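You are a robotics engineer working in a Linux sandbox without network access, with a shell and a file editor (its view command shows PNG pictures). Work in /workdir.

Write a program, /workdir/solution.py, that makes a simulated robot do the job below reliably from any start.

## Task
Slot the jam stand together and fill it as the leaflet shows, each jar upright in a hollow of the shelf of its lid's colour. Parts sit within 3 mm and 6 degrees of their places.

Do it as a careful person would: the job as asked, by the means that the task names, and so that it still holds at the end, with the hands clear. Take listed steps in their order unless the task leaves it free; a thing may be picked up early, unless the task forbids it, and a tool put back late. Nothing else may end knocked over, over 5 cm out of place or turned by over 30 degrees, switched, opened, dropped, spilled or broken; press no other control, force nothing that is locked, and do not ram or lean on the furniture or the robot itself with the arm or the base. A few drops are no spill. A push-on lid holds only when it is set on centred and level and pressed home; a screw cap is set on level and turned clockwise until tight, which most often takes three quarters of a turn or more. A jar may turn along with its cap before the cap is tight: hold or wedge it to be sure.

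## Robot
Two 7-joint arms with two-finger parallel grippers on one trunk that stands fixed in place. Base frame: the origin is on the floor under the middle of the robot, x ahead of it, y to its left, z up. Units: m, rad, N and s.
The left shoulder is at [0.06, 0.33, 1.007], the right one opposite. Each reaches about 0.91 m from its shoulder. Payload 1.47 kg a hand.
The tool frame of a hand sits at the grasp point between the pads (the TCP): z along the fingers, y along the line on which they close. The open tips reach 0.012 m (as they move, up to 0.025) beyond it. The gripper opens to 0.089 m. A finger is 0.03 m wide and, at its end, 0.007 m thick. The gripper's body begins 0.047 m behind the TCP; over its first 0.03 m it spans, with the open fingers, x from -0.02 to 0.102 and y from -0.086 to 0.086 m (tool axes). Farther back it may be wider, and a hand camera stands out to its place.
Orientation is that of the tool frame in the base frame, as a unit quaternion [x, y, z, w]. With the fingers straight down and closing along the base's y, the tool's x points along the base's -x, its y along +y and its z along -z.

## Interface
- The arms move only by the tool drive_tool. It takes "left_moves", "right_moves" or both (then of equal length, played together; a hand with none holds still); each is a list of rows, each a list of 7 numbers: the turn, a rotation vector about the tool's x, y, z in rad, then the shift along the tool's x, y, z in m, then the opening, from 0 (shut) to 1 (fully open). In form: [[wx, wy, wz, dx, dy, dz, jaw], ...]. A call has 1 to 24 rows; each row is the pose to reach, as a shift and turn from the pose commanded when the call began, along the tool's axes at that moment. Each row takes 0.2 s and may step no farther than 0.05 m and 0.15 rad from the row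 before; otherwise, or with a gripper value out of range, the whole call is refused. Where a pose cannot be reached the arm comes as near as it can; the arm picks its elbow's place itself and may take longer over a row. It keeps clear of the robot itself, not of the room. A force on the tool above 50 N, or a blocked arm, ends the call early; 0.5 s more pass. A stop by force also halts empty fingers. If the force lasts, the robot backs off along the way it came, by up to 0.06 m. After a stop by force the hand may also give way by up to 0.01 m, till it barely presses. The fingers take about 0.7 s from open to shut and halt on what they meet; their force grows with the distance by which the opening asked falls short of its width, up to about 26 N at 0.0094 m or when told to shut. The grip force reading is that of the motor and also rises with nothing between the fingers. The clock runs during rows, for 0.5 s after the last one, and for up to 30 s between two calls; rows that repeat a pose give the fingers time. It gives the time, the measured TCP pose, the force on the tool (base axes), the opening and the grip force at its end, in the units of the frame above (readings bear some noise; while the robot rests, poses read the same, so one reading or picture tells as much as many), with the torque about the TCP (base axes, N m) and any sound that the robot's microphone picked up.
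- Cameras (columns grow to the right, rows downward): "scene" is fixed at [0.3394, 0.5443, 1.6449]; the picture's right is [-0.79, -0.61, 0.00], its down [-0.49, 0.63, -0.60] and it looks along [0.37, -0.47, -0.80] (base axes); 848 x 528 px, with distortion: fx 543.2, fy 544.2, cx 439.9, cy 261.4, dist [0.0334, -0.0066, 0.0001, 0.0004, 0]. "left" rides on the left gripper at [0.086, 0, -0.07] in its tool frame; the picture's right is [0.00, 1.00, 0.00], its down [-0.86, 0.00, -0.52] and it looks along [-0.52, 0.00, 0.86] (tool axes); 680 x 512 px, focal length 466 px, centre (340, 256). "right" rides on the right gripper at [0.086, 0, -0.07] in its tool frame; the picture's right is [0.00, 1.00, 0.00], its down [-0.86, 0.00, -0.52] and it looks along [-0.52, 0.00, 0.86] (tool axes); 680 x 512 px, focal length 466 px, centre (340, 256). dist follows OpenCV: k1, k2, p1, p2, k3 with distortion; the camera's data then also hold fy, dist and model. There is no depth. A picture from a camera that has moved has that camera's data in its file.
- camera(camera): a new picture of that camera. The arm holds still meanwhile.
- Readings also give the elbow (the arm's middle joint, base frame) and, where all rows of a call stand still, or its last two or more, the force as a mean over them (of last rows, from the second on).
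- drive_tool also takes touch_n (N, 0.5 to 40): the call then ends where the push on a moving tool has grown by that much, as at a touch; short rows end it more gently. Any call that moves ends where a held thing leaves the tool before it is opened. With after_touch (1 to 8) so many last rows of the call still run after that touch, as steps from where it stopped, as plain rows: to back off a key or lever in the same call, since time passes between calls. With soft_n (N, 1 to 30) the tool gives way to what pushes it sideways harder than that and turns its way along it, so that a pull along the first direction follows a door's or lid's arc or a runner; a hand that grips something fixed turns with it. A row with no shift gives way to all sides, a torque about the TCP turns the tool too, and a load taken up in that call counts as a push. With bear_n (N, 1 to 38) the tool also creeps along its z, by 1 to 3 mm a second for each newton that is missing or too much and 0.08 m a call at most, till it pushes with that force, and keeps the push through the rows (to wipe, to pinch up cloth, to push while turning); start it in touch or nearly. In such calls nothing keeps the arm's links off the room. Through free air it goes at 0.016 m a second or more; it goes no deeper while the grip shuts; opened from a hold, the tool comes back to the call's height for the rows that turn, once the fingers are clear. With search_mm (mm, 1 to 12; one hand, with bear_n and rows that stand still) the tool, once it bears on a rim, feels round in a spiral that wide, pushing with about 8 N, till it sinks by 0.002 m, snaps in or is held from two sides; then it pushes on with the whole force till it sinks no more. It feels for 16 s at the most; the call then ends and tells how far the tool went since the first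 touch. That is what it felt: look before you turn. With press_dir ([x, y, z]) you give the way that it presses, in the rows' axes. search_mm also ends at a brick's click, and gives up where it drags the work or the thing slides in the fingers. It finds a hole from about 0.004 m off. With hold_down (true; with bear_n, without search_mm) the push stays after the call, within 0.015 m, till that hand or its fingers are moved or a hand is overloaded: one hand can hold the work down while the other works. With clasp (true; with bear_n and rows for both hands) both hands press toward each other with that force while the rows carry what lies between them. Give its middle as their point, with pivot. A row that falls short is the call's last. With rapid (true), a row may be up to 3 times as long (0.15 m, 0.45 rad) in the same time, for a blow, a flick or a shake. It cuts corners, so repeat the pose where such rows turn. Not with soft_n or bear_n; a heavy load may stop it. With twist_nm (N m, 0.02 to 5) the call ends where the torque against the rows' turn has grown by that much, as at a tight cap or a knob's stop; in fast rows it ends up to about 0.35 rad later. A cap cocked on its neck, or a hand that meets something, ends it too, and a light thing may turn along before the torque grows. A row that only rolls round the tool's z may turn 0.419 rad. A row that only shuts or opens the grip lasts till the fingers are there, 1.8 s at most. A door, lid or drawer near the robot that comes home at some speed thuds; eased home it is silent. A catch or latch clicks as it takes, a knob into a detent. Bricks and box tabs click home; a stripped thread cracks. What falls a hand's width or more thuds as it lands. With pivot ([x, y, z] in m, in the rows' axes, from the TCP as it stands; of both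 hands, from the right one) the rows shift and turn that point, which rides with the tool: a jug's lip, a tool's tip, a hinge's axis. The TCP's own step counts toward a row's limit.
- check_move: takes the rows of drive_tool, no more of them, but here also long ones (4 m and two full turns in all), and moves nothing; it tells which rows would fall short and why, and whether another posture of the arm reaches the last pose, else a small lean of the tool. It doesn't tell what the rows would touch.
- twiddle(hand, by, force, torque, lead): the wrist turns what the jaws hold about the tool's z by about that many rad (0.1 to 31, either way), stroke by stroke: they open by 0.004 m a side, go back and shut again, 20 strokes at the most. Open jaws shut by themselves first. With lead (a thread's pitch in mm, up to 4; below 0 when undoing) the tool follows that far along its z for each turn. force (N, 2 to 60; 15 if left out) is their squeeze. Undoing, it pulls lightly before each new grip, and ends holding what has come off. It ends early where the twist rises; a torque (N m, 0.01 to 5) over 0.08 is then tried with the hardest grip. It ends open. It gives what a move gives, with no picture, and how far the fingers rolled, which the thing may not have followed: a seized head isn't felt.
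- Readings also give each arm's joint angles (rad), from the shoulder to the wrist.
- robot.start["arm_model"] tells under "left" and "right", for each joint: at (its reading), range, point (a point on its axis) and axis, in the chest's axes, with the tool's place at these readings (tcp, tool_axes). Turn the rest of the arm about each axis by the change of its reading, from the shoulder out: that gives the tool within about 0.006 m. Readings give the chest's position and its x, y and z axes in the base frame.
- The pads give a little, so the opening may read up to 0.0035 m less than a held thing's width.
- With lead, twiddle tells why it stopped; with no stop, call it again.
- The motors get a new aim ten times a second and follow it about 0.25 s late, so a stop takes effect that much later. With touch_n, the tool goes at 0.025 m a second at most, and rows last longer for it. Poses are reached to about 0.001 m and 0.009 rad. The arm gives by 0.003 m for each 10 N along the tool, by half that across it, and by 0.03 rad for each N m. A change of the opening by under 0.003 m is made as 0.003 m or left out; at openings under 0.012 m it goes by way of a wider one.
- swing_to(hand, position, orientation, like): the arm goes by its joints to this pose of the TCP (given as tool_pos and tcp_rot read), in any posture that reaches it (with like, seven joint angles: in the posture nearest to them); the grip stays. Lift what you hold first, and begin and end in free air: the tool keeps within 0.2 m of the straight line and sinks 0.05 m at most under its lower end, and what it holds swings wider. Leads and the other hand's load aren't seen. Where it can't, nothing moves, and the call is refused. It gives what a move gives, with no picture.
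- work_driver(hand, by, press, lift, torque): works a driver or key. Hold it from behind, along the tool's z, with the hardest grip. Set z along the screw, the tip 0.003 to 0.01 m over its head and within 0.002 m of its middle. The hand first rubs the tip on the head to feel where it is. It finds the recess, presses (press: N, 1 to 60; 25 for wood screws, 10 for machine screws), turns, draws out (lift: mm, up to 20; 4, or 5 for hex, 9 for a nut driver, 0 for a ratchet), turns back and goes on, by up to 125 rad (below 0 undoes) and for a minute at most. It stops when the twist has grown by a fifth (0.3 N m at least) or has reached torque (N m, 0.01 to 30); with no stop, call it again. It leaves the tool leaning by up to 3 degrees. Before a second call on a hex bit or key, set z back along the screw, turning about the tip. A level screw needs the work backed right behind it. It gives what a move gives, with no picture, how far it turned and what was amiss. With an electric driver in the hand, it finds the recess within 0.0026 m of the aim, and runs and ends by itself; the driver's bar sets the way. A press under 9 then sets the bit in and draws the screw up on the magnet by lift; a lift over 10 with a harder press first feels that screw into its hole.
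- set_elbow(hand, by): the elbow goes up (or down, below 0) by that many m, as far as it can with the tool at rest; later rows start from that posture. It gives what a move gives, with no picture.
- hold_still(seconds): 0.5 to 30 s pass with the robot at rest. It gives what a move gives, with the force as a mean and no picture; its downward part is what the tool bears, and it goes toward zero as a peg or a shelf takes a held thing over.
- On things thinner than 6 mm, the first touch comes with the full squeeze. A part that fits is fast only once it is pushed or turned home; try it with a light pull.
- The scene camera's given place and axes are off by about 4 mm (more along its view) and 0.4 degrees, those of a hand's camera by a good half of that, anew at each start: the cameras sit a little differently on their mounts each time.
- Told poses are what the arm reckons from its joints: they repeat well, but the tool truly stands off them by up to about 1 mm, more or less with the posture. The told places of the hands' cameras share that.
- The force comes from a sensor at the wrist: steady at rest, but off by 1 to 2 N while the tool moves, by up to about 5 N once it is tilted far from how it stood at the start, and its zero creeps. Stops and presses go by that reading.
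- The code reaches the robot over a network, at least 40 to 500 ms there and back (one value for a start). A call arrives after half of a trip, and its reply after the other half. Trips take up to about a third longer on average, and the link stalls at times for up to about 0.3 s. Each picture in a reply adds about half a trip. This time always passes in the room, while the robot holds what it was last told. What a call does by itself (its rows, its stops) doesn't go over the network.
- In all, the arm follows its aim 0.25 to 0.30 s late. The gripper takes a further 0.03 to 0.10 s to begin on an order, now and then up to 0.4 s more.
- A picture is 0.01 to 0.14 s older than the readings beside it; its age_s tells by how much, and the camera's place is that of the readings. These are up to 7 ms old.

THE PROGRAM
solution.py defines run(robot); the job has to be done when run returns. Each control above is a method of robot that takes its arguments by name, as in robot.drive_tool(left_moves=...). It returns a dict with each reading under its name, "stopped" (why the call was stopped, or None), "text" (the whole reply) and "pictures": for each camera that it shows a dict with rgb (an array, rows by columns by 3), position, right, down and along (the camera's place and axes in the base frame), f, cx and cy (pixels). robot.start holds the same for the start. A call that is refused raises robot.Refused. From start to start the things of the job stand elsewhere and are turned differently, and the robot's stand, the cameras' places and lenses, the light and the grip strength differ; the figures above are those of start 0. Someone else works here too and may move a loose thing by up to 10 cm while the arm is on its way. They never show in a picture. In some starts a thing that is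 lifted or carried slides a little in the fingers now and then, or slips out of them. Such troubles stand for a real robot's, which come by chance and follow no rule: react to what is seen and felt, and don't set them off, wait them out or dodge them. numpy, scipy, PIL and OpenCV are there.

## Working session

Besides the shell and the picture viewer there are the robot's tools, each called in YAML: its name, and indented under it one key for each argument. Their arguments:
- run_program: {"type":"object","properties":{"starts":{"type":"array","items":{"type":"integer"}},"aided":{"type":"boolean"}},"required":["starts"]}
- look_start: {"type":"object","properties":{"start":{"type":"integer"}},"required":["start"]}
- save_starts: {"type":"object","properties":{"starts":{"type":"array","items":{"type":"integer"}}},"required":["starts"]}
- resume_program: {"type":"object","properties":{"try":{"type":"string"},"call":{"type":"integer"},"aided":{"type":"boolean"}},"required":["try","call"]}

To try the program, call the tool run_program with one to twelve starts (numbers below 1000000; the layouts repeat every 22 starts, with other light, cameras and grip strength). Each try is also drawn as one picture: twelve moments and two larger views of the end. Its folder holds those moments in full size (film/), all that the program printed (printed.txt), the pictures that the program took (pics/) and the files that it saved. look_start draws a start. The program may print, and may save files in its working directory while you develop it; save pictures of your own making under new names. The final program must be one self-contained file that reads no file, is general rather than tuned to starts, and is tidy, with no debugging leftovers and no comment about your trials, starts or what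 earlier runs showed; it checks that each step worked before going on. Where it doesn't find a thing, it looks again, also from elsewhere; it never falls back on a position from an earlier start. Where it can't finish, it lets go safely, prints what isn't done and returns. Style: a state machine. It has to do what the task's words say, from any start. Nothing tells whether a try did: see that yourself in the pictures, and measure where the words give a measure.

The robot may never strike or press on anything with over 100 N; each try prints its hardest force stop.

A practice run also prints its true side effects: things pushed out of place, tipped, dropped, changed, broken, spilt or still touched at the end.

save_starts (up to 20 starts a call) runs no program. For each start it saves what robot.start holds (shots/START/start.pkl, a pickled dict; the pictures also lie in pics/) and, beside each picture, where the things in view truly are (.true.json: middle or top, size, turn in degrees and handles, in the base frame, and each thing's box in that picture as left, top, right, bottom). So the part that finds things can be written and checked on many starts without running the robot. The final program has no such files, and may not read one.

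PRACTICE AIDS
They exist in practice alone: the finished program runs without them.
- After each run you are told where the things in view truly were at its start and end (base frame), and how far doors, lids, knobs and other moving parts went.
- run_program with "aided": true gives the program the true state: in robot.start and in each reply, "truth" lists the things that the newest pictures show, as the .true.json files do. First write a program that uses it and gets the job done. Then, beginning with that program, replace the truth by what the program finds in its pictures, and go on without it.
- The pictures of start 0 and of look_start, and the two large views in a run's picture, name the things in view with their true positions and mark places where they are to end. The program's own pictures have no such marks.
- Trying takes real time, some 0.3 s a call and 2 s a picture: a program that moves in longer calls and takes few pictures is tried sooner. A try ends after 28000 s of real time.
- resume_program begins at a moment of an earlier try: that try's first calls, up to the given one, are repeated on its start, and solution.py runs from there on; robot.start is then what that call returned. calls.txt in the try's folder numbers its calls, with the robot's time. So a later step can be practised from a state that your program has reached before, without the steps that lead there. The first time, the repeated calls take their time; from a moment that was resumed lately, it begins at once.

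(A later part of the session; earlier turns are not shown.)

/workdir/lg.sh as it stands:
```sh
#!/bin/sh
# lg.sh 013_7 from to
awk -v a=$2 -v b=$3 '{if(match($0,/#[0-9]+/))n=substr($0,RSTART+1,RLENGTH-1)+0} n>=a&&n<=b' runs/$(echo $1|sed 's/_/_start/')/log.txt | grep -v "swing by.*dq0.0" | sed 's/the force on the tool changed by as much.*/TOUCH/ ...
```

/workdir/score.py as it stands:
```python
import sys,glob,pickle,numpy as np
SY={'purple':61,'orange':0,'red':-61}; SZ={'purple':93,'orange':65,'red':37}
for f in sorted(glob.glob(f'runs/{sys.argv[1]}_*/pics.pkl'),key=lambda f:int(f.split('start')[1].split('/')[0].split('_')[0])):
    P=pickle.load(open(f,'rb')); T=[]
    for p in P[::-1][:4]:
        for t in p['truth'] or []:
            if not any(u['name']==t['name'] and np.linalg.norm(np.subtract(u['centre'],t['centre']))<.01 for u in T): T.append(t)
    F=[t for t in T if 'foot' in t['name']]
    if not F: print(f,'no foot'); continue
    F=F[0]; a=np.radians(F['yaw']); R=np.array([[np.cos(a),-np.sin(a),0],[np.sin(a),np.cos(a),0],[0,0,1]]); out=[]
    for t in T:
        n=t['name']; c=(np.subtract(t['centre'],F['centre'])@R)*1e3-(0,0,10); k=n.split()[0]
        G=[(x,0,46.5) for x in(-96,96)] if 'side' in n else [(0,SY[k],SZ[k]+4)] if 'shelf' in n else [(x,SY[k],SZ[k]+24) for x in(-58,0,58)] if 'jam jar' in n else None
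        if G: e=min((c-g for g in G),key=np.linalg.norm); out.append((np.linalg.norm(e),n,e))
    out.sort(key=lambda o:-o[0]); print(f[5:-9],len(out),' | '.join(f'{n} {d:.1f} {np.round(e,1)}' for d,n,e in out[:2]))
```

```bash
cd /workdir && mkdir -p old/src_043 && cp src/*.py old/src_043/ && python3 score.py 042; sh lg.sh 042_132 40 160 | cut -c1-260
```

```text
042_start132 14 orange jam jar 1.2 [-0.2 -1.1 -0. ] | purple jam jar 1.1 [-0.1 -0.5  1. ]
042_start135 14 red jam jar 1.5 [-0.3 -1.5 -0. ] | orange jam jar 1.1 [-0.7 -0.8 -0. ]
042_start137 14 red jam jar 1.5 [-1.2  0.9 -0. ] | orange jam jar 1.4 [-1.2  0.7 -0. ]
042_start141 14 red jam jar 2.7 [ 1.3 -2.2  1. ] | red jar shelf 1.7 [ 1.3 -0.1  1. ]
042_start147 14 red jam jar 1.5 [ 1.4  0.6 -0. ] | stepped side 1.4 [ 0.2  1.3 -0.5]
042_start150 14 purple jam jar 1.4 [-0.6  0.8  1. ] | red jam jar 1.4 [-1.3  0.5 -0. ]
  #40 pic 12 left
     fit side n64 s0.72 d[0.0 -0.2 -0.7 -1.0 -0.3 0.1]
  #41 t96 l n1  at[676.9 123.7 835.3] err[0.4 -0.4 0.2] F[0.0 -0.6 -0.4] w9.2  
HAND_OVER #41 t96
  #42 t98 l n9  at[676.4 124.2 1099.8] err[-0.1 0.1 -0.2] F[-0.1 -0.6 -0.3] w9.2  [0.2 0.2 0.2 1.6 -0.2 0.8 0.3]
  #43 t100 r n2  at[330.0 -579.9 1150.0] err[0.0 0.1 0.0] F[-0.1 -0.3 0.1] w68.8  
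  #44 t103 l swing by[-90.0 -166.4 76.9] dq2.6 off0.1 
  #45 t106 r swing by[122.3 423.8 70.0] dq1.2 off0.0 
  #46 pic 13 right
     fit side n251 s0.90 d[-4.0 -19.7 -1.0 1.5 -0.2 0.3]
  #47 t108 r n1 T5 at[474.6 -139.5 1190.1] err[-0.4 0.2 -0.2] F[0.1 -0.3 0.5] w68.8  
  #48 pic 14 right
     fit side n205 s0.90 d[-2.2 -4.5 -3.3 0.1 -0.0 -0.4]
  #49 t112 r n1 T5 at[513.1 -107.7 1140.2] err[-0.2 0.1 -0.3] F[0.1 -0.3 0.6] w68.8  
  #50 t114 r n2  at[513.2 -107.6 1140.6] err[-0.1 0.2 0.1] F[0.2 -0.2 1.1] w60.8  
  #51 t115 l n2  at[586.6 -42.2 1177.1] err[-0.3 0.2 -0.0] F[0.0 -0.8 0.7] w20.4  
  #52 t117 l n1  at[525.8 6.1 1255.1] err[-0.3 0.3 -0.1] F[-0.1 -0.5 0.6] w20.4  
  #53 t121 l swing by[-196.0 574.4 -104.7] dq2.2 off0.0 
  #54 REFUSED swing_to it found no way there; nothing moved
  #56 t130 r n20  at[806.8 -38.8 1100.5] err[-0.2 0.6 0.5] F[-0.1 0.2 -0.8] w60.8  [0.6 0.9 -0.2 0.7 -0.4 1.0 -2.3]
CARRY #56 t130
  #57 t135 r n17  at[705.8 -72.7 955.4] err[0.0 -0.4 -0.6] F[0.0 -0.2 -1.2] w60.8  [0.8 0.5 -0.4 1.7 -0.8 0.5 -1.8]
  #59 pic 15 right
     fit side n141 s0.84 d[-0.0 0.2 0.7 0.4 0.5 0.0]
     fit foot n102 s0.96 d[0.1 0.3 -3.8 -1.4 5.1 -0.5]
SEAT #59 t136
  #60 t140 r n14  at[825.3 -27.5 879.3] home[0.1 0.3 23.7] F[0.0 -0.1 -1.1] w60.8  [0.6 1.1 -0.2 1.0 -0.6 0.6 -2.0]
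  #61 t141 r n1 T3 at[825.1 -28.1 873.3] home[-0.1 -0.3 17.7] F[0.3 -0.1 1.5] w60.8  
  #62 pic 16 right
     fit side n144 s0.27 d[0.7 -0.0 0.1 -0.1 0.2 -0.0]
     fit side n160 s0.89 d[9.8 18.0 -4.5 -1.0 0.7 -6.5]
!! SEAT: the side has slid in the fingers
RECOVER #62 t141
CARRY #62 t141
  #63 t145 r n15  at[705.3 -67.7 955.0] err[0.1 0.1 -0.6] F[0.1 0.2 -1.1] w60.8  [0.7 0.5 -0.3 1.7 -0.8 0.5 -1.8]
  #65 pic 17 right
     fit foot n106 s0.78 d[0.0 0.4 0.2 0.5 0.1 -0.6]
GAUGE #65 t146
  #66 t149 l swing by[444.1 -483.0 -50.9] dq1.3 off0.0 
  #67 t152 l n5  at[773.7 97.5 1089.3] err[0.1 -0.1 -0.5] F[0.0 -0.2 0.8] w88.8  
  #68 pic 18 left
     fit foot n295 s0.93 d[-1.5 -0.6 -1.5 1.1 -1.5 0.7]
     fit side n262 s0.77 d[-0.2 46.5 0.3 -2.0 0.0 -6.5]
     fit side n262 s0.77 d[-0.2 46.5 0.3 -2.1 0.0 -3.5]
     fit side n262 s0.77 d[-0.2 46.5 0.3 -2.1 -0.0 -0.5]
     fit side n262 s0.77 d[-0.2 46.5 0.3 -2.1 -0.0 3.4]
     fit side n262 s0.78 d[-0.2 46.4 0.3 -2.1 -0.0 8.4]
     fit side n262 s0.77 d[-0.2 46.3 0.3 -2.1 -0.0 13.3]
     fit side n259 s0.54 d[-0.3 67.7 0.0 -4.5 -0.0 4.2]
     fit side n259 s0.56 d[-0.2 67.7 0.0 -4.5 -0.0 8.9]
  #69 pic 19 right
SEAT #69 t152
  #70 t157 l n1  at[773.8 97.7 1100.2] home[-49.8 124.9 239.5] F[0.1 -0.2 0.7] w88.8  
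  #71 t160 l swing by[-442.6 482.1 49.9] dq1.3 off0.0 
  #72 t163 l n5  at[329.8 580.1 1150.2] home[-493.8 607.3 289.5] F[0.1 0.1 0.2] w88.8  
  #73 t166 r n14  at[823.4 -27.4 885.0] home[-0.2 -0.2 24.3] F[0.2 0.1 -0.7] w60.8  [0.6 1.0 -0.2 1.0 -0.7 0.6 -1.9]
  #74 t167 r n1 T3 at[823.7 -27.2 876.9] home[0.1 0.0 16.2] F[0.1 0.2 -1.1] w60.8  
  #75 pic 20 right
  #76 t169 r n1  at[823.6 -27.2 875.8] home[-0.0 0.0 15.1] F[0.0 0.3 -0.9] w60.8  
  #77 t170 r n2 T3 at[823.4 -27.9 865.5] home[-0.2 -0.7 4.8] F[0.1 -0.3 -2.3] w60.8  TOUCH
  #78 t173 r n2 T8 at[822.1 -27.1 860.2] home[-1.5 0.1 -0.5] F[-0.2 -0.8 -0.1] w60.8  TOUCH
RELEASE #78 t173
  #79 t174 r n2  at[822.7 -27.9 859.5] home[-0.9 -0.7 -1.2] F[0.1 0.1 0.0] w69.2  
  #80 t176 r n1  at[822.7 -28.3 879.0] home[-0.9 -1.1 18.3] F[0.2 0.2 -0.3] w69.2  
  #81 t177 r n4  at[822.9 -27.6 969.1] home[-0.7 -0.4 108.4] F[-0.1 0.0 -0.3] w69.2  
CHECK #81 t177
  #82 t179 r n5  at[822.8 -27.5 969.1] err[-0.5 -0.1 -0.7] F[-0.1 0.2 -0.4] w69.2  
  #84 pic 21 right
     fit foot n0 s0.00 d[0.0 0.0 0.0 0.0 0.0 0.0]
!! CHECK: the stand is not where it was
RECOVER #84 t180
  #85 t182 r n2  at[823.6 -27.2 969.9] err[0.3 0.2 0.1] F[0.1 0.1 -0.3] w69.2  
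  #86 t183 r n3  at[823.8 -27.2 1050.0] err[0.5 0.2 0.2] F[-0.1 0.4 0.1] w69.2  
     forget side [834.4 -91.7 769.4]
SEEK #86 t183
  #88 t192 r n33  at[751.1 -219.7 988.6] err[0.2 -0.2 -0.1] F[0.1 -0.2 0.8] w88.8  [0.0 0.4 0.1 1.8 1.3 0.5 -1.2]
  #89 pic 22 right
  #90 t196 r n15  at[686.1 -76.1 984.6] err[0.1 0.4 0.9] F[0.2 -0.1 0.6] w88.8  [1.3 0.6 -0.9 1.9 1.3 -0.1 -0.9]
  #91 pic 23 right
  #92 t198 r n4  at[685.9 -76.8 1100.5] err[-0.1 -0.3 0.5] F[0.1 -0.1 0.1] w88.8  
  #93 t200 r swing by[68.0 86.1 -0.4] dq1.2 off0.4 
  #94 t203 r n10  at[753.1 9.5 997.2] err[-0.1 0.2 -0.4] F[0.2 0.3 -0.3] w88.8  [0.9 0.8 -0.5 1.1 -0.3 0.8 0.3]
  #95 pic 24 right
     fit foot n280 s0.68 d[-0.5 0.1 -2.3 0.1 -1.2 -0.2]
     fit foot n217 s0.50 d[-0.1 0.1 0.6 -0.2 -1.5 -0.2]
     fit foot n232 s0.61 d[0.1 -0.0 0.7 -0.2 -1.8 -1.1]
     found side at[834.6 -92.8 769.4] z[-1.3 0.6 100.0]
     fit jar n105 s0.76 d[-2.1 -5.7 0.0 0.3 0.4 -0.1]
     fit side n752 s0.82 d[0.0 -0.0 -0.0 0.0 0.0 -0.0]
     fit stand n411 s0.88 d[-0.3 0.0 0.3 -0.1 0.0 -0.0]
     fit stand n349 s0.87 d[-0.2 0.0 -0.5 -0.2 -0.2 0.2]
     fit stand n412 s0.85 d[0.3 -0.8 -0.0 0.1 0.3 0.2]
     fit jar n105 s0.78 d[-2.6 -6.3 0.0 -0.1 -0.1 0.1]
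     fit side n752 s0.83 d[0.3 0.3 1.1 -0.1 -0.0 0.1]
PLAN #95 t203
  == side left cost 1.0 lean 0 at[0.0 8.0 58.8] w9 from[715.8 163.0 768.5] to[647.2 -49.7 769.8] 
APPROACH #95 t203
  #96 t235 r n4  at[752.9 9.4 1099.3] err[-0.3 0.1 -0.7] F[0.0 0.2 0.1] w88.8  
  #97 t238 r swing by[-423.2 -589.2 51.0] dq1.5 off0.0 
  #98 t240 r n5  at[330.1 -579.8 1150.3] err[0.1 0.2 0.3] F[0.3 0.0 0.1] w88.8  
  #99 t242 l swing by[334.7 -368.7 -50.6] dq1.1 off0.4 
  #100 t246 l n15  at[723.5 201.5 936.8] err[-0.4 -0.2 -0.5] F[0.2 -0.1 0.2] w19.6  [0.2 0.8 0.0 0.9 -0.0 1.4 0.0]
  #102 pic 25 left
     fit side n167 s0.76 d[-0.3 -0.7 0.6 -0.4 -0.1 0.0]
  #103 t251 l n9  at[723.4 162.2 886.9] err[-0.5 -0.0 -0.4] F[0.1 -0.2 0.3] w19.6  [0.2 0.9 0.0 1.0 -0.0 1.3 0.1]
  #104 pic 26 left
     fit side n118 s0.88 d[0.5 -0.0 -0.2 -0.3 -0.1 -0.0]
GRASP #104 t251
  #105 t254 l n2 T3 at[723.4 162.6 828.0] err[-0.4 0.1 0.7] F[0.2 0.0 0.4] w19.6  
  #106 t256 l n2  at[723.3 162.5 827.8] err[-0.5 -0.0 0.5] F[0.0 -0.5 0.2] w8.8  
  #107 pic 27 left
     fit side n36 s0.60 d[-0.1 0.0 4.3 -0.4 1.2 0.1]
  #108 t258 l n1  at[723.4 162.4 847.5] err[-0.4 -0.1 0.2] F[0.2 0.2 -0.5] w8.8  
CARRY #108 t258
  #110 t265 l n29  at[648.6 -42.7 888.5] err[-0.4 -0.3 -0.6] F[0.1 0.2 -0.7] w8.8  [0.6 1.0 -0.2 0.8 0.2 1.4 1.8]
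  #112 pic 28 left
     fit side n38 s0.63 d[-0.0 -1.1 0.9 -0.4 -0.1 -0.0]
     fit side n36 s0.94 d[-33.6 -8.6 2.7 0.4 -2.8 3.6]
!! CARRY: the side has slid in the fingers
RECOVER #112 t266
CARRY #112 t266
  #113 t268 l n5  at[648.6 -42.7 888.5] err[-0.4 -0.3 -0.6] F[0.0 0.2 -0.7] w8.8  
  #115 pic 29 left
     fit stand n76 s0.84 d[0.1 -0.0 2.2 1.5 -1.2 -0.0]
GAUGE #115 t269
  #116 t273 r swing by[386.8 347.5 -50.2] dq1.0 off0.1 
  #117 t276 r n7  at[717.8 -231.5 1054.3] err[0.3 -0.1 1.0] F[0.1 -0.6 0.9] w88.8  
  #118 pic 30 right
     fit stand n410 s0.95 d[-0.5 -1.1 -2.2 -1.2 1.3 -0.1]
     fit side n202 s0.70 d[13.4 0.0 0.0 -0.0 0.7 -1.7]
     fit side n202 s0.70 d[13.2 0.0 0.0 -0.0 0.7 1.3]
     fit side n202 s0.70 d[12.8 0.0 0.0 -0.0 0.7 4.3]
     fit side n202 s0.70 d[12.9 0.0 0.0 0.0 0.7 8.2]
     fit side n186 s0.42 d[24.0 0.0 0.0 0.0 5.5 2.6]
     fit side n203 s0.35 d[4.5 -0.0 0.0 -0.0 -1.8 -3.1]
     fit side n193 s0.34 d[-11.6 -0.0 0.0 0.0 0.0 1.7]
     fit side n189 s0.34 d[9.5 -0.0 -0.0 0.0 5.2 -3.5]
  #119 pic 31 left
SEAT #119 t276
  #120 t282 r n2  at[716.9 -230.7 1099.5] home[66.8 -186.4 268.7] F[0.2 -0.6 0.7] w88.8  
  #121 t285 r swing by[-385.9 -349.5 50.4] dq1.0 off0.0 
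  #122 t287 r n5  at[329.8 -580.0 1149.9] home[-320.3 -535.7 319.1] F[0.3 -0.2 0.2] w88.8  
  #123 t289 l n6  at[650.3 -44.2 854.7] home[0.2 0.1 23.9] F[0.3 0.1 -0.3] w8.8  
  #124 t290 l n1 T3 at[650.6 -44.4 846.9] home[0.5 -0.1 16.1] F[0.1 -0.1 -0.5] w8.8  
  #125 pic 32 left
  #126 t292 l n1  at[650.3 -44.1 845.4] home[0.2 0.2 14.6] F[0.1 0.2 -0.5] w8.8  
  #127 t293 l n2 T3 at[650.4 -44.3 841.4] home[0.3 -0.0 10.6] F[0.2 0.2 0.2] w8.8  TOUCH
  #128 t295 l n2 T5 at[650.4 -44.3 841.4] home[0.3 -0.0 10.6] F[0.0 0.2 0.6] w8.8  TOUCH
  #129 t296 l n1  at[650.3 -44.0 845.8] home[0.2 0.3 15.0] F[0.3 0.0 -0.8] w8.8  
  #130 t297 l n1 T3 at[650.4 -44.3 846.7] home[0.3 -0.0 15.9] F[0.2 0.1 -0.6] w8.8  
  #131 pic 33 left
  #132 t298 l n1  at[650.3 -44.3 845.0] home[0.2 -0.0 14.2] F[0.1 0.0 -0.8] w8.8  
  #133 t299 l n2 T3 at[650.4 -44.5 841.3] home[0.3 -0.2 10.5] F[0.4 -0.2 -0.1] w8.8  TOUCH
  #134 t301 l n2 T5 at[650.3 -44.5 841.3] home[0.2 -0.2 10.5] F[0.7 -0.4 0.2] w8.8  TOUCH
  #135 t302 l n1  at[650.0 -43.9 846.1] home[-0.1 0.4 15.3] F[0.1 -0.1 -0.7] w8.8  
  #136 t303 l n1 T3 at[650.1 -44.2 846.6] home[0.0 0.1 15.8] F[0.0 -0.1 -0.7] w8.8  
  #137 pic 34 left
  #138 t304 l n1  at[651.3 -44.4 845.6] home[1.2 -0.1 14.8] F[0.2 0.0 -0.6] w8.8  
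  #139 t306 l n2 T3 at[651.2 -44.5 841.3] home[1.1 -0.2 10.5] F[0.1 -0.2 0.3] w8.8  TOUCH
  #140 t307 l n2 T5 at[651.3 -44.6 841.2] home[1.2 -0.3 10.4] F[0.3 -0.3 0.4] w8.8  TOUCH
  #141 t308 l n1  at[651.2 -44.5 846.7] home[1.1 -0.2 15.9] F[0.2 0.0 -0.7] w8.8  
  #142 t309 l n1 T3 at[649.8 -44.3 846.6] home[-0.3 -0.0 15.8] F[0.3 0.1 -0.6] w8.8  
  #143 pic 35 left
  #144 t310 l n1  at[650.2 -42.7 845.1] home[0.1 1.6 14.3] F[0.1 -0.1 -0.5] w8.8  
  #145 t312 l n2 T3 at[650.0 -42.7 839.6] home[-0.1 1.6 8.8] F[-0.2 0.3 -0.2] w8.8  TOUCH
  #146 t314 l n2 T8 at[650.5 -43.1 839.9] home[0.4 1.2 9.1] F[-2.7 3.3 2.3] w8.8  TOUCH
  #147 t315 l n2 T14 at[650.7 -43.0 839.6] home[0.6 1.3 8.8] F[-0.5 0.9 0.3] w8.8  TOUCH
RELEASE #147 t315
  #148 t317 l n2  at[651.3 -43.9 839.6] home[1.2 0.4 8.8] F[0.1 -0.1 0.2] w20.4  
  #149 t318 l n1  at[651.8 -43.7 859.6] home[1.7 0.6 28.8] F[0.0 0.0 -0.1] w20.4  
  #150 t320 l n4  at[643.6 -38.8 950.1] home[-6.5 5.5 119.3] F[0.1 -0.2 0.4] w20.4  
CHECK #150 t320
  #151 t322 l n7  at[603.6 -38.5 950.0] err[2.0 -0.6 0.4] F[0.1 -0.1 0.4] w20.4  
  #152 t323 l swing by[-1.7 0.6 -0.7] dq0.1 off0.1 
  #153 pic 36 left
     fit stand n144 s0.77 d[0.0 -0.1 -1.7 -1.3 0.1 -0.1]
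     fit side n183 s0.66 d[-15.7 35.9 -3.7 0.3 -1.8 4.5]
!! CHECK: the side is not where it was put
RECOVER #153 t323
  #154 t325 l n2  at[601.9 -38.0 949.6] err[0.3 -0.1 0.0] F[-0.1 -0.3 0.2] w20.4  
  #155 t327 l n3  at[601.4 -37.9 1029.2] err[-0.2 0.0 -0.4] F[0.3 0.3 -0.2] w20.4  
     forget side [648.4 -51.4 770.0]
SEEK #155 t327
  #156 t328 l n3  at[572.6 -18.0 1099.6] err[-0.1 0.3 -0.4] F[0.5 -0.1 -0.1] w20.4  
  #157 t331 l swing by[-243.4 598.6 50.6] dq1.9 off0.0 
  #158 t333 l n5  at[329.7 580.6 1150.2] err[-0.3 0.6 0.2] F[0.0 -0.2 0.3] w20.4  
  #159 t336 r swing by[237.0 396.6 -49.7] dq1.4 off0.4 
  #160 t338 r n10  at[566.9 -183.0 986.4] err[-0.0 0.7 -0.3] F[0.1 -0.4 0.9] w88.8  [-0.7 -0.2 0.8 2.4 1.7 0.6 -1.5]
```

```bash
cd /workdir && sh lg.sh 042_132 160 215 | cut -c1-220; grep -n "ERR" runs/042_start132/log.txt | head -20; cat src/log.py
```

```text
  #160 t338 r n10  at[566.9 -183.0 986.4] err[-0.0 0.7 -0.3] F[0.1 -0.4 0.9] w88.8  [-0.7 -0.2 0.8 2.4 1.7 0.6 -1.5]
  #161 pic 37 right
  #162 t342 r n15  at[501.3 -41.2 985.8] err[-0.2 -0.2 0.7] F[0.2 0.0 0.3] w88.8  [-0.9 -0.5 1.7 2.2 2.1 -0.2 -1.6]
  #163 pic 38 right
  #164 t344 r n4  at[501.7 -40.9 1100.2] err[0.2 0.1 0.2] F[0.1 0.1 0.3] w88.8  
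  #165 t348 r swing by[121.5 106.0 0.0] dq2.4 off0.4 
  #166 t351 r n9  at[622.9 64.6 1009.1] err[-0.3 -0.3 -0.5] F[0.3 0.4 -0.1] w88.8  [1.0 0.7 -0.3 1.1 -0.3 1.2 0.2]
  #167 pic 39 right
     fit stand n417 s0.74 d[-0.7 -0.1 -1.4 0.0 0.6 -0.3]
     fit stand n468 s0.76 d[-0.2 -0.4 -1.6 -0.4 0.7 0.1]
     fit stand n404 s0.74 d[-0.2 -0.3 -1.1 0.0 2.0 0.1]
     found side at[647.4 -49.7 779.8] z[3.6 -0.2 99.9]
     fit side n777 s0.81 d[-0.1 -0.2 -0.1 0.0 -0.0 0.0]
     fit side n549 s0.86 d[0.1 -6.5 0.3 0.3 -0.0 -0.0]
     fit stand n602 s0.85 d[-0.4 0.2 0.2 -0.1 -0.0 -0.1]
     fit stand n625 s0.87 d[0.1 -0.2 -0.0 -0.0 0.0 0.1]
     fit stand n562 s0.84 d[-0.1 0.3 -0.1 -0.0 0.1 0.0]
     fit side n777 s0.82 d[0.4 -0.3 0.0 0.0 0.0 0.0]
     fit side n549 s0.86 d[0.0 -1.4 -0.1 0.1 -0.0 -0.0]
PLAN #167 t351
INSPECT #167 t351
  #168 t386 r n21  at[658.1 -200.7 1037.8] err[-0.1 0.3 0.1] F[0.3 -0.4 0.7] w88.8  [0.4 0.1 -0.2 2.1 1.3 0.5 -1.2]
  #169 pic 40 right
  #170 t391 r n15  at[593.1 -57.9 1034.9] err[-0.1 0.1 0.6] F[0.3 0.0 0.3] w88.8  [2.0 0.5 -1.5 2.2 0.9 -0.0 -0.5]
  #171 pic 41 right
  #172 t392 r n3  at[592.9 -58.1 1100.4] err[-0.3 -0.1 0.4] F[0.0 -0.2 0.2] w88.8  
  #173 REFUSED swing_to it found no way there; nothing moved
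  #174 t396 r n13  at[687.9 35.4 1052.9] err[-0.1 0.1 0.2] F[0.3 0.1 0.0] w88.8  [1.2 1.0 -1.3 1.0 0.5 1.2 -0.1]
  #175 pic 42 right
     fit stand n434 s0.78 d[-0.4 0.0 0.1 -0.2 -0.3 -0.3]
     fit stand n407 s0.84 d[-0.3 -0.1 0.8 -0.1 -0.0 0.1]
     fit stand n410 s0.77 d[-0.6 -0.0 -0.2 0.4 0.7 -0.1]
     fit jar n270 s0.83 d[-4.5 -0.5 0.1 -0.1 -0.6 -0.5]
     fit side n667 s0.81 d[0.9 -2.1 -0.3 0.0 0.1 0.1]
     fit side n780 s0.84 d[-1.9 5.0 0.3 -0.4 -0.1 0.2]
     fit stand n759 s0.84 d[-0.3 0.0 0.1 0.0 -0.0 -0.0]
     fit stand n640 s0.90 d[-0.0 0.2 -0.2 0.0 0.0 0.0]
     fit stand n665 s0.83 d[-0.1 -0.2 0.3 -0.1 0.0 -0.0]
     fit jar n269 s0.83 d[-2.1 -1.1 0.0 -0.0 0.0 0.0]
     fit side n667 s0.81 d[0.0 0.1 -0.1 -0.0 -0.0 -0.0]
     fit side n780 s0.84 d[-0.0 0.1 0.1 -0.0 -0.0 0.0]
  off si[-1.9 -0.0 0.0]
PRESS #175 t396
!! press [('1.9', 'side', 1)]
PRESS #175 t396
!! press [('1.9', 'side', 1)]
PRESS #175 t396
!! press [('1.9', 'side', 1)]
PLAN #175 t396
  == side right cost 0.5 lean 15 at[-0.0 3.7 48.2] w9 from[647.5 -49.7 779.9] to[647.5 -49.5 769.8] 
APPROACH #175 t396
  #176 t405 r n21  at[653.2 -46.4 937.8] err[-0.3 0.6 -0.2] F[0.2 -0.4 0.6] w19.6  [0.9 0.7 -0.8 1.3 0.8 1.3 -1.3]
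  #178 pic 43 right
     fit side n148 s0.89 d[0.0 0.0 0.2 0.1 0.3 0.3]
  #179 t408 r n7  at[651.9 -46.7 887.8] err[-0.1 -0.4 -0.5] F[0.2 -0.5 0.2] w19.6  
  #180 pic 44 right
     fit side n145 s0.86 d[0.1 -0.0 0.1 0.2 0.4 -0.0]
GRASP #180 t408
  #181 t412 r n2 T3 at[649.9 -45.6 827.7] err[-0.5 -0.1 -0.6] F[0.2 -0.6 0.6] w19.6  
  #182 t413 r n2  at[650.0 -45.4 828.1] err[-0.4 0.1 -0.2] F[0.1 -0.4 0.8] w8.8  
  #183 pic 45 right
     fit side n38 s0.82 d[-0.1 0.0 -0.5 -0.5 0.1 -0.1]
  #184 t415 r n1  at[650.2 -45.8 848.7] err[-0.2 -0.3 0.4] F[0.3 -0.4 -0.5] w8.8  
CARRY #184 t415
  #185 t418 r n8  at[608.4 -46.3 877.4] err[-0.1 -0.4 -0.5] F[0.2 -0.4 -0.4] w8.8  
  #187 pic 46 right
     fit side n38 s0.82 d[-0.7 0.9 0.3 0.3 0.3 0.1]
     fit stand n144 s0.84 d[-0.3 -0.1 -1.5 -0.1 0.4 0.4]
SEAT #187 t418
  #188 t421 r n8  at[648.3 -45.4 842.3] home[0.2 0.3 23.9] F[0.3 -0.5 -0.2] w8.8  
  #189 t422 r n1 T3 at[647.9 -45.6 834.3] home[-0.2 0.1 15.9] F[0.2 -0.2 -0.1] w8.8  
  #190 pic 47 right
     fit side n38 s0.86 d[0.2 -0.8 1.2 -0.1 -0.1 -0.1]
  #191 t424 r n1  at[647.9 -45.7 833.8] home[-0.4 0.0 15.4] F[0.3 -0.6 -0.2] w8.8  
  #192 t426 r n2 T3 at[647.7 -45.7 818.0] home[-0.6 0.0 -0.4] F[0.6 0.2 1.1] w8.8  TOUCH
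RELEASE #192 t426
  #193 t427 r n2  at[647.7 -45.7 818.0] home[-0.6 0.0 -0.4] F[0.3 -0.5 0.4] w20.0  
  #194 t429 r n1  at[647.8 -45.8 838.8] home[-0.5 -0.1 20.4] F[0.3 -0.6 0.5] w20.0  
  #195 t430 r n4  at[648.2 -46.3 927.7] home[-0.1 -0.6 109.3] F[0.2 -0.4 0.2] w20.0  
CHECK #195 t430
  #196 t432 r n5  at[648.3 -46.0 927.8] err[0.3 -0.2 -0.1] F[0.1 -0.4 0.4] w20.0  
  #197 t433 r swing by[0.2 0.2 0.2] dq0.1 off0.1 
  #198 pic 48 right
     fit stand n152 s0.90 d[0.0 -0.1 3.5 0.2 -0.1 0.3]
     fit side n148 s0.94 d[2.4 0.8 -0.6 -0.1 -0.2 0.3]
  off si[0.1 -0.1 0.5]
PLAN #198 t433
INSPECT #198 t433
  #199 t439 r n22  at[658.4 -200.9 1038.3] err[-0.3 -0.1 0.2] F[0.2 -0.8 0.8] w88.8  [0.9 0.1 -0.7 2.1 1.4 0.5 -1.2]
  #200 pic 49 right
  #201 t443 r n15  at[592.9 -57.8 1035.1] err[-0.5 0.2 0.5] F[0.1 -0.2 0.3] w88.8  [2.0 0.5 -1.5 2.3 0.8 -0.0 -0.4]
  #202 pic 50 right
  #203 t444 r n3  at[593.2 -58.4 1100.0] err[-0.2 -0.4 0.0] F[0.2 0.0 0.1] w88.8  
  #204 t447 r swing by[95.0 93.8 0.4] dq1.4 off0.2 
  #205 t449 r n7  at[687.8 35.8 1053.0] err[-0.2 0.2 0.0] F[-0.1 0.1 0.0] w88.8  
  #206 pic 51 right
     fit stand n696 s0.81 d[-0.1 -0.0 -0.5 -0.2 -0.7 -0.6]
     fit stand n600 s0.90 d[0.4 0.2 1.2 -0.2 -0.6 0.2]
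     fit stand n607 s0.80 d[-0.1 0.5 0.2 0.3 0.0 -0.0]
     fit jar n277 s0.84 d[-0.1 0.4 0.0 0.2 -0.1 -0.1]
     fit side n663 s0.81 d[-2.0 0.9 0.5 -0.0 -0.4 -0.2]
     fit side n780 s0.83 d[-1.5 -0.5 -1.7 -0.0 -0.1 0.1]
     fit stand n753 s0.84 d[-0.3 -0.1 0.3 0.0 -0.1 -0.0]
     fit stand n607 s0.90 d[-0.1 0.1 -0.4 -0.0 0.0 0.1]
     fit stand n681 s0.81 d[-0.1 -0.0 -0.0 -0.0 0.0 -0.0]
     fit jar n276 s0.82 d[-0.4 -0.2 -0.0 -0.1 0.0 0.0]
     fit side n662 s0.81 d[-0.6 -0.0 -0.0 0.0 -0.1 0.0]
     fit side n780 s0.83 d[-0.2 -0.1 -0.3 -0.0 -0.0 -0.0]
  off si[0.1 -0.7 0.2] si[-1.9 0.0 0.0]
PRESS #206 t449
!! press [('1.9', 'side', 1)]
PRESS #206 t449
!! press [('1.9', 'side', 1)]
PRESS #206 t449
!! press [('1.9', 'side', 1)]
PLAN #206 t449
  == purple shelf left cost 0.6 lean 30 at[-2.5 0.0 17.3] w58 from[727.8 242.1 773.0] to[753.9 -11.7 872.1] 
APPROACH #206 t449
  #207 t453 r n2  at[688.0 35.5 1100.0] err[0.0 -0.1 0.0] F[0.1 0.0 0.1] w88.8  
  #208 t456 r swing by[-358.6 -616.0 49.5] dq1.7 off0.0 
  #209 t458 r n5  at[329.9 -580.5 1149.6] err[-0.1 -0.5 -0.4] F[0.3 -0.5 0.4] w88.8  
  #210 t460 l swing by[395.3 -339.5 -50.8] dq0.9 off0.5 
  #211 t464 l n14  at[725.7 242.5 900.2] err[0.4 0.0 -0.1] F[-0.3 -0.7 0.9] w69.6  [0.1 0.5 0.0 1.8 0.0 0.3 -0.0]
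  #213 pic 52 left
     fit shelf n281 s0.97 d[0.1 0.4 -0.6 -0.2 0.6 0.4]
  #214 t468 l n9  at[725.6 243.3 812.7] err[0.3 0.2 0.0] F[-0.1 -0.7 0.7] w69.6  [0.1 0.6 0.0 1.9 0.0 0.1 -0.0]
  #215 pic 53 left
     fit shelf n198 s0.93 d[0.0 -0.3 0.4 0.2 0.6 0.1]
GRASP #215 t468
390:  ERR carry [0.3 4.2 0.5 0.1 -0.1 0.4]
400:  ERR seat [1.2 5.3 1.7 0.3 -0.1 0.1]
470:  ERR carry [-28.7 24.7 14.7 -1.9 -0.2 -1.4]
479:  ERR seat [-34.3 23.3 13.5 -1.9 -0.2 -1.8]
551:  ERR carry [-8.9 7.8 7.1 -0.3 -0.1 0.8]
560:  ERR seat [-10.0 5.4 6.8 -0.4 -0.1 0.5]
669:  ERR carry [-12.0 46.1 -6.5 -0.0 -0.0 -0.8]
678:  ERR seat [-2.8 29.1 -1.7 0.0 -0.1 -4.7]
717:  ERR carry [-5.4 7.8 -1.9 -0.1 0.1 -4.8]
725:  ERR seat [-4.0 4.4 -2.0 0.2 0.4 -4.3]
762:  ERR carry [-2.9 0.5 -0.5 0.1 -0.1 -0.2]
770:  ERR seat [-1.5 -1.6 -0.6 0.0 0.3 0.2]
809:  ERR carry [4.7 -57.5 2.6 -0.3 -0.4 0.7]
824:  ERR seat [4.0 -55.7 2.6 -0.3 -0.4 0.6]
861:  ERR carry [-0.2 3.5 -0.1 0.3 -0.3 -0.0]
869:  ERR seat [0.1 0.6 -0.2 0.1 -0.4 -0.1]
906:  ERR carry [0.9 2.8 0.2 -0.2 0.1 0.2]
914:  ERR seat [-0.7 -5.3 0.1 -0.4 0.0 0.5]
951:  ERR carry [3.4 78.1 1.5 -0.1 -0.2 -1.4]
960:  ERR seat [3.5 2.2 1.9 0.1 -0.1 -0.2]

# ======== dev logging
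import pickle,sys,time,traceback,resource
np.set_printoptions(precision=1,suppress=True,linewidth=200)
_L=open('log.txt','w'); _P=[]; _J=[None]; _T=[0]; _S=[]
def L(*a): _print(*a,file=_L); _L.flush()
_print=print
def print(*a): _print(f'#{_J[0].robot.n}',*a); L('!!',*a)
def _v(a,k=1e3): return '['+' '.join(f'{x*k:.1f}' for x in a)+']'
class Spy:
    def __init__(s,r): s.r=r; s.start=r.start; s.Refused=r.Refused; s.n=0; s.last=r.start; s.drop=None; s.dropped=set()
    def __getattr__(s,name):
        def call(**k):
            s.n+=1; cut=False
            if name=='drive_tool' and s.drop is not None:
                key=[q for q in k if q.endswith('_moves')][0]; rows=k[key]
                if s.drop<len(rows):
                    k[key]=rows[:s.drop]+[r[:6]+[min(1,r[6]+.25)] for r in (rows+rows[-1:]*2)[s.drop:s.drop+3]]; k[key]=k[key][:24]; cut=True; s.drop=None
                else: s.drop-=len(rows)
            try:
                r=getattr(s.r,name)(**k)
                if cut: r['stopped']='injected drop'
            except s.r.Refused as e: L(f'  #{s.n} REFUSED',name,str(e)[:200]); raise
            _T[0]=r.get('clock',_T[0])
            if name=='camera':
                c=k['camera']; p=dict(r['pictures'][c]); p['rgb']=cv2.imencode('.jpg',np.asarray(p['rgb']),[cv2.IMWRITE_JPEG_QUALITY,92,cv2.IMWRITE_JPEG_SAMPLING_FACTOR,cv2.IMWRITE_JPEG_SAMPLING_FACTOR_444])[1]
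                j=_J[0]; a=j.arms.get(c)
                _P.append(dict(n=s.n,cam=c,pic=p,truth=r.get('truth'),mount=a and a.mount,tool=a and a.pose,width=a and a.width,state=getattr(j,'_state',''),
                   parts=[(KINDS[q.shape],q.colour,q.pose.copy(),q.held) for q in j.world.parts],fits=[]))
                L(f'  #{s.n} pic {len(_P)-1} {c}')
            else:
                s.last=r; x=[l for l in r['text'].split('\n') if 'heard' in l or 'thud' in l]
                if x: L(f'  #{s.n} SOUND',x)
            return r
        return call
def _wrap(cls,name,after):
    f=getattr(cls,name)
    def g(self,*a,**k):
        return after(f,self,*a,**k)
    setattr(cls,name,g)
def _drive(f,self,wp,*a,**k):
    j=_J[0]; step=len(j.world.stand())
    if getattr(j,'_state','')=='carry' and step in DROPS and step not in self.robot.dropped and len(wp)>12:
        self.robot.dropped.add(step); self.robot.drop=int(np.random.default_rng().uniform(0,.85)*len(wp))
    try: return f(self,wp,*a,**k)
    finally:
      if wp:
        e=self.pose[:3,3]-wp[-1][:3,3]; t=_J[0].transfer; h=''; last=self.robot.last
        if t and t.in_hand is not None and getattr(_J[0],'_state','') in('seat','release'): h=' home'+_v(self.pose[:3,3]-(t.end@inverse(t.in_hand))[:3,3])
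        L(f'  #{self.robot.n} t{_T[0]:.0f} {self.hand[0]} n{len(wp)} {"T%g"%k["touch_n"] if "touch_n" in k else ""} at{_v(self.pose[:3,3])}{h or " err"+_v(e)} F{_v(last[self.hand+"_force"],1)} w{self.width*1e3:.1f}',(last['stopped'] or '').split(':')[-1][:42],_v(self.joints,1) if len(wp)>8 else '')
_wrap(Arm,'drive',_drive)
def _swing(f,self,T,like):
    p=self.pose; q=np.array(self.joints); r=f(self,T,like); L(f'  #{self.robot.n} t{_T[0]:.0f} {self.hand[0]} swing by{_v(self.pose[:3,3]-p[:3,3])} dq{abs(self.joints-q).max():.1f} off{abs(np.array(like)-self.joints).max():.1f}',self.robot.last['stopped'] or ''); return r
_wrap(Arm,'swing',_swing)
_refit=refit
def refit(view,shape,guess,*a,**k):
    r=_refit(view,shape,guess,*a,**k)
    if getattr(_J[0],'_state','')!='survey':
        L(f'     fit {KINDS.get(shape,"stand")} n{r.count} s{r.support:.2f} d{_v(twist_of(inverse(guess)@r.pose))}')
        for p in _P[-len(view):]: p['fits'].append((KINDS.get(shape,'foot'),guess,r.pose))
    return r
def _discover(f,self,views,*a):
    n=len(self.parts); f(self,views,*a)
    for p in self.parts[n:]:
        if _J[0]._state!='survey': L(f'     found {p} at{_v(p.pose[:3,3])} z{_v(p.pose[:3,2],100)}')
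        for q in _P[-len(views):]: q['fits'].append((KINDS[p.shape],p.pose,p.pose))
_wrap(World,'discover',_discover)
def _forget(f,self,p): L('     forget',p,_v(p.pose[:3,3])); f(self,p)
_wrap(World,'forget',_forget)
def _state(name):
    def after(f,self):
        self._state=name; L(f'{name.upper()} #{self.robot.n} t{_T[0]:.0f}'); W=self.world
        if name=='plan': _S.append(dict(n=self.robot.n,parts=[(KINDS[q.shape],q.colour,q.pose.tolist()) for q in W.parts],berths=[(KINDS[q.shape],q.colour,q.pose.tolist()) for q in W.berths],mounts={h:a.mount.tolist() for h,a in self.arms.items()}))
        if name=='press': print('press',[(f'{d*1e3:.1f}',str(s.part),int(p.way@(1,2,3))) for d,s,p in self.faults()])
        if name=='plan' and STOP_AFTER and len(W.stand())>STOP_AFTER and not self.faults(): return State.FINISH
        r=f(self); t=self.transfer
        if name=='grasp' and -len(W.stand()) in DROPS and -len(W.stand()) not in self.robot.dropped:
            self.robot.dropped.add(-len(W.stand())); g=np.random.default_rng(); t.true=t.in_hand; A=t.arm.pose
            d=g.uniform(2,7 if t.part.shape is SHELF else 20)*MM; t.in_hand=pose(axes=turn((0,g.normal()*1.5*DEG,0)))@inverse(A)@moved(A@t.in_hand,d*UP); L('!! slide',_v([d]))
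        if name in('carry','gauge','seat') and hasattr(t,'true'): L('  ERR',name,_v(twist_of(inverse(t.true)@t.in_hand)))
        if name=='survey':
            L('  mounts',[_v(twist_of(a.mount)) for a in self.arms.values()])
            if W.missing(): print('missing',[(KINDS[a],b) for a,b in W.missing().elements()])
        if name=='plan' and t and r is State.APPROACH:
            L(f'  == {t.part} {t.arm.hand} cost {t.cost:.1f} lean {np.degrees(np.arccos(-t.grasp.tool[2,2])):.0f} at{_v(t.grasp.tool[:3,3])} w{t.grasp.width*1e3:.0f} from{_v(t.start[:3,3])} to{_v(t.end[:3,3])}','' if t.seat else 'RELAY' if not t.onward else f'PASS lean {np.degrees(np.arccos(-t.onward.grasp.tool[2,2])):.0f} at{_v(t.onward.grasp.tool[:3,3])}')
        if name in('check','inspect'):
            L('  off',' '.join(f'{KINDS[s.shape][:2]}'+_v(apply(inverse(W.foot.pose),apply(s.part.pose,q))-apply(s.place,q)) for s in W.seats for q in[(0,.061,.108) if s.shape is SIDE else (0,0,0)] if s.part and (name=='inspect' or s.part is t.part)))
        return r
    _wrap(Job,name,after)
for _s in State:
    if _s is not State.END: _state(_s.name.lower())
STOP_AFTER=0; RESUME=None; DROPS=()
def run(robot):
    if RESUME: robot.start['pictures']={c:robot.camera(camera=c)['pictures'][c] for c in ('left','right')}
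    spy=Spy(robot); j=_J[0]=Job(spy); j.robot=spy
    try:
        if RESUME:
            SH={v:k for k,v in KINDS.items()}
            j.world.parts,j.world.berths=([Part(SH[k],c,np.array(T)) for k,c,T in RESUME[key]] for key in('parts','berths')); j.world.fill_seats()
            for h,a in j.arms.items(): a.mount=np.array(RESUME['mounts'][h]); a.calibrated=True; a.opening=min(a.width,FULL_OPENING); a.settle()
        j.run(); [j.robot.camera(camera=c) for c in ('scene',)]
    except Exception: traceback.print_exc(file=sys.stdout); traceback.print_exc(file=_L)
    print('t',_T[0],'MB',resource.getrusage(0).ru_maxrss//1024); pickle.dump(_P[:260],open('pics.pkl','wb')); pickle.dump(_S,open('plans.pkl','wb')); _L.close()
```

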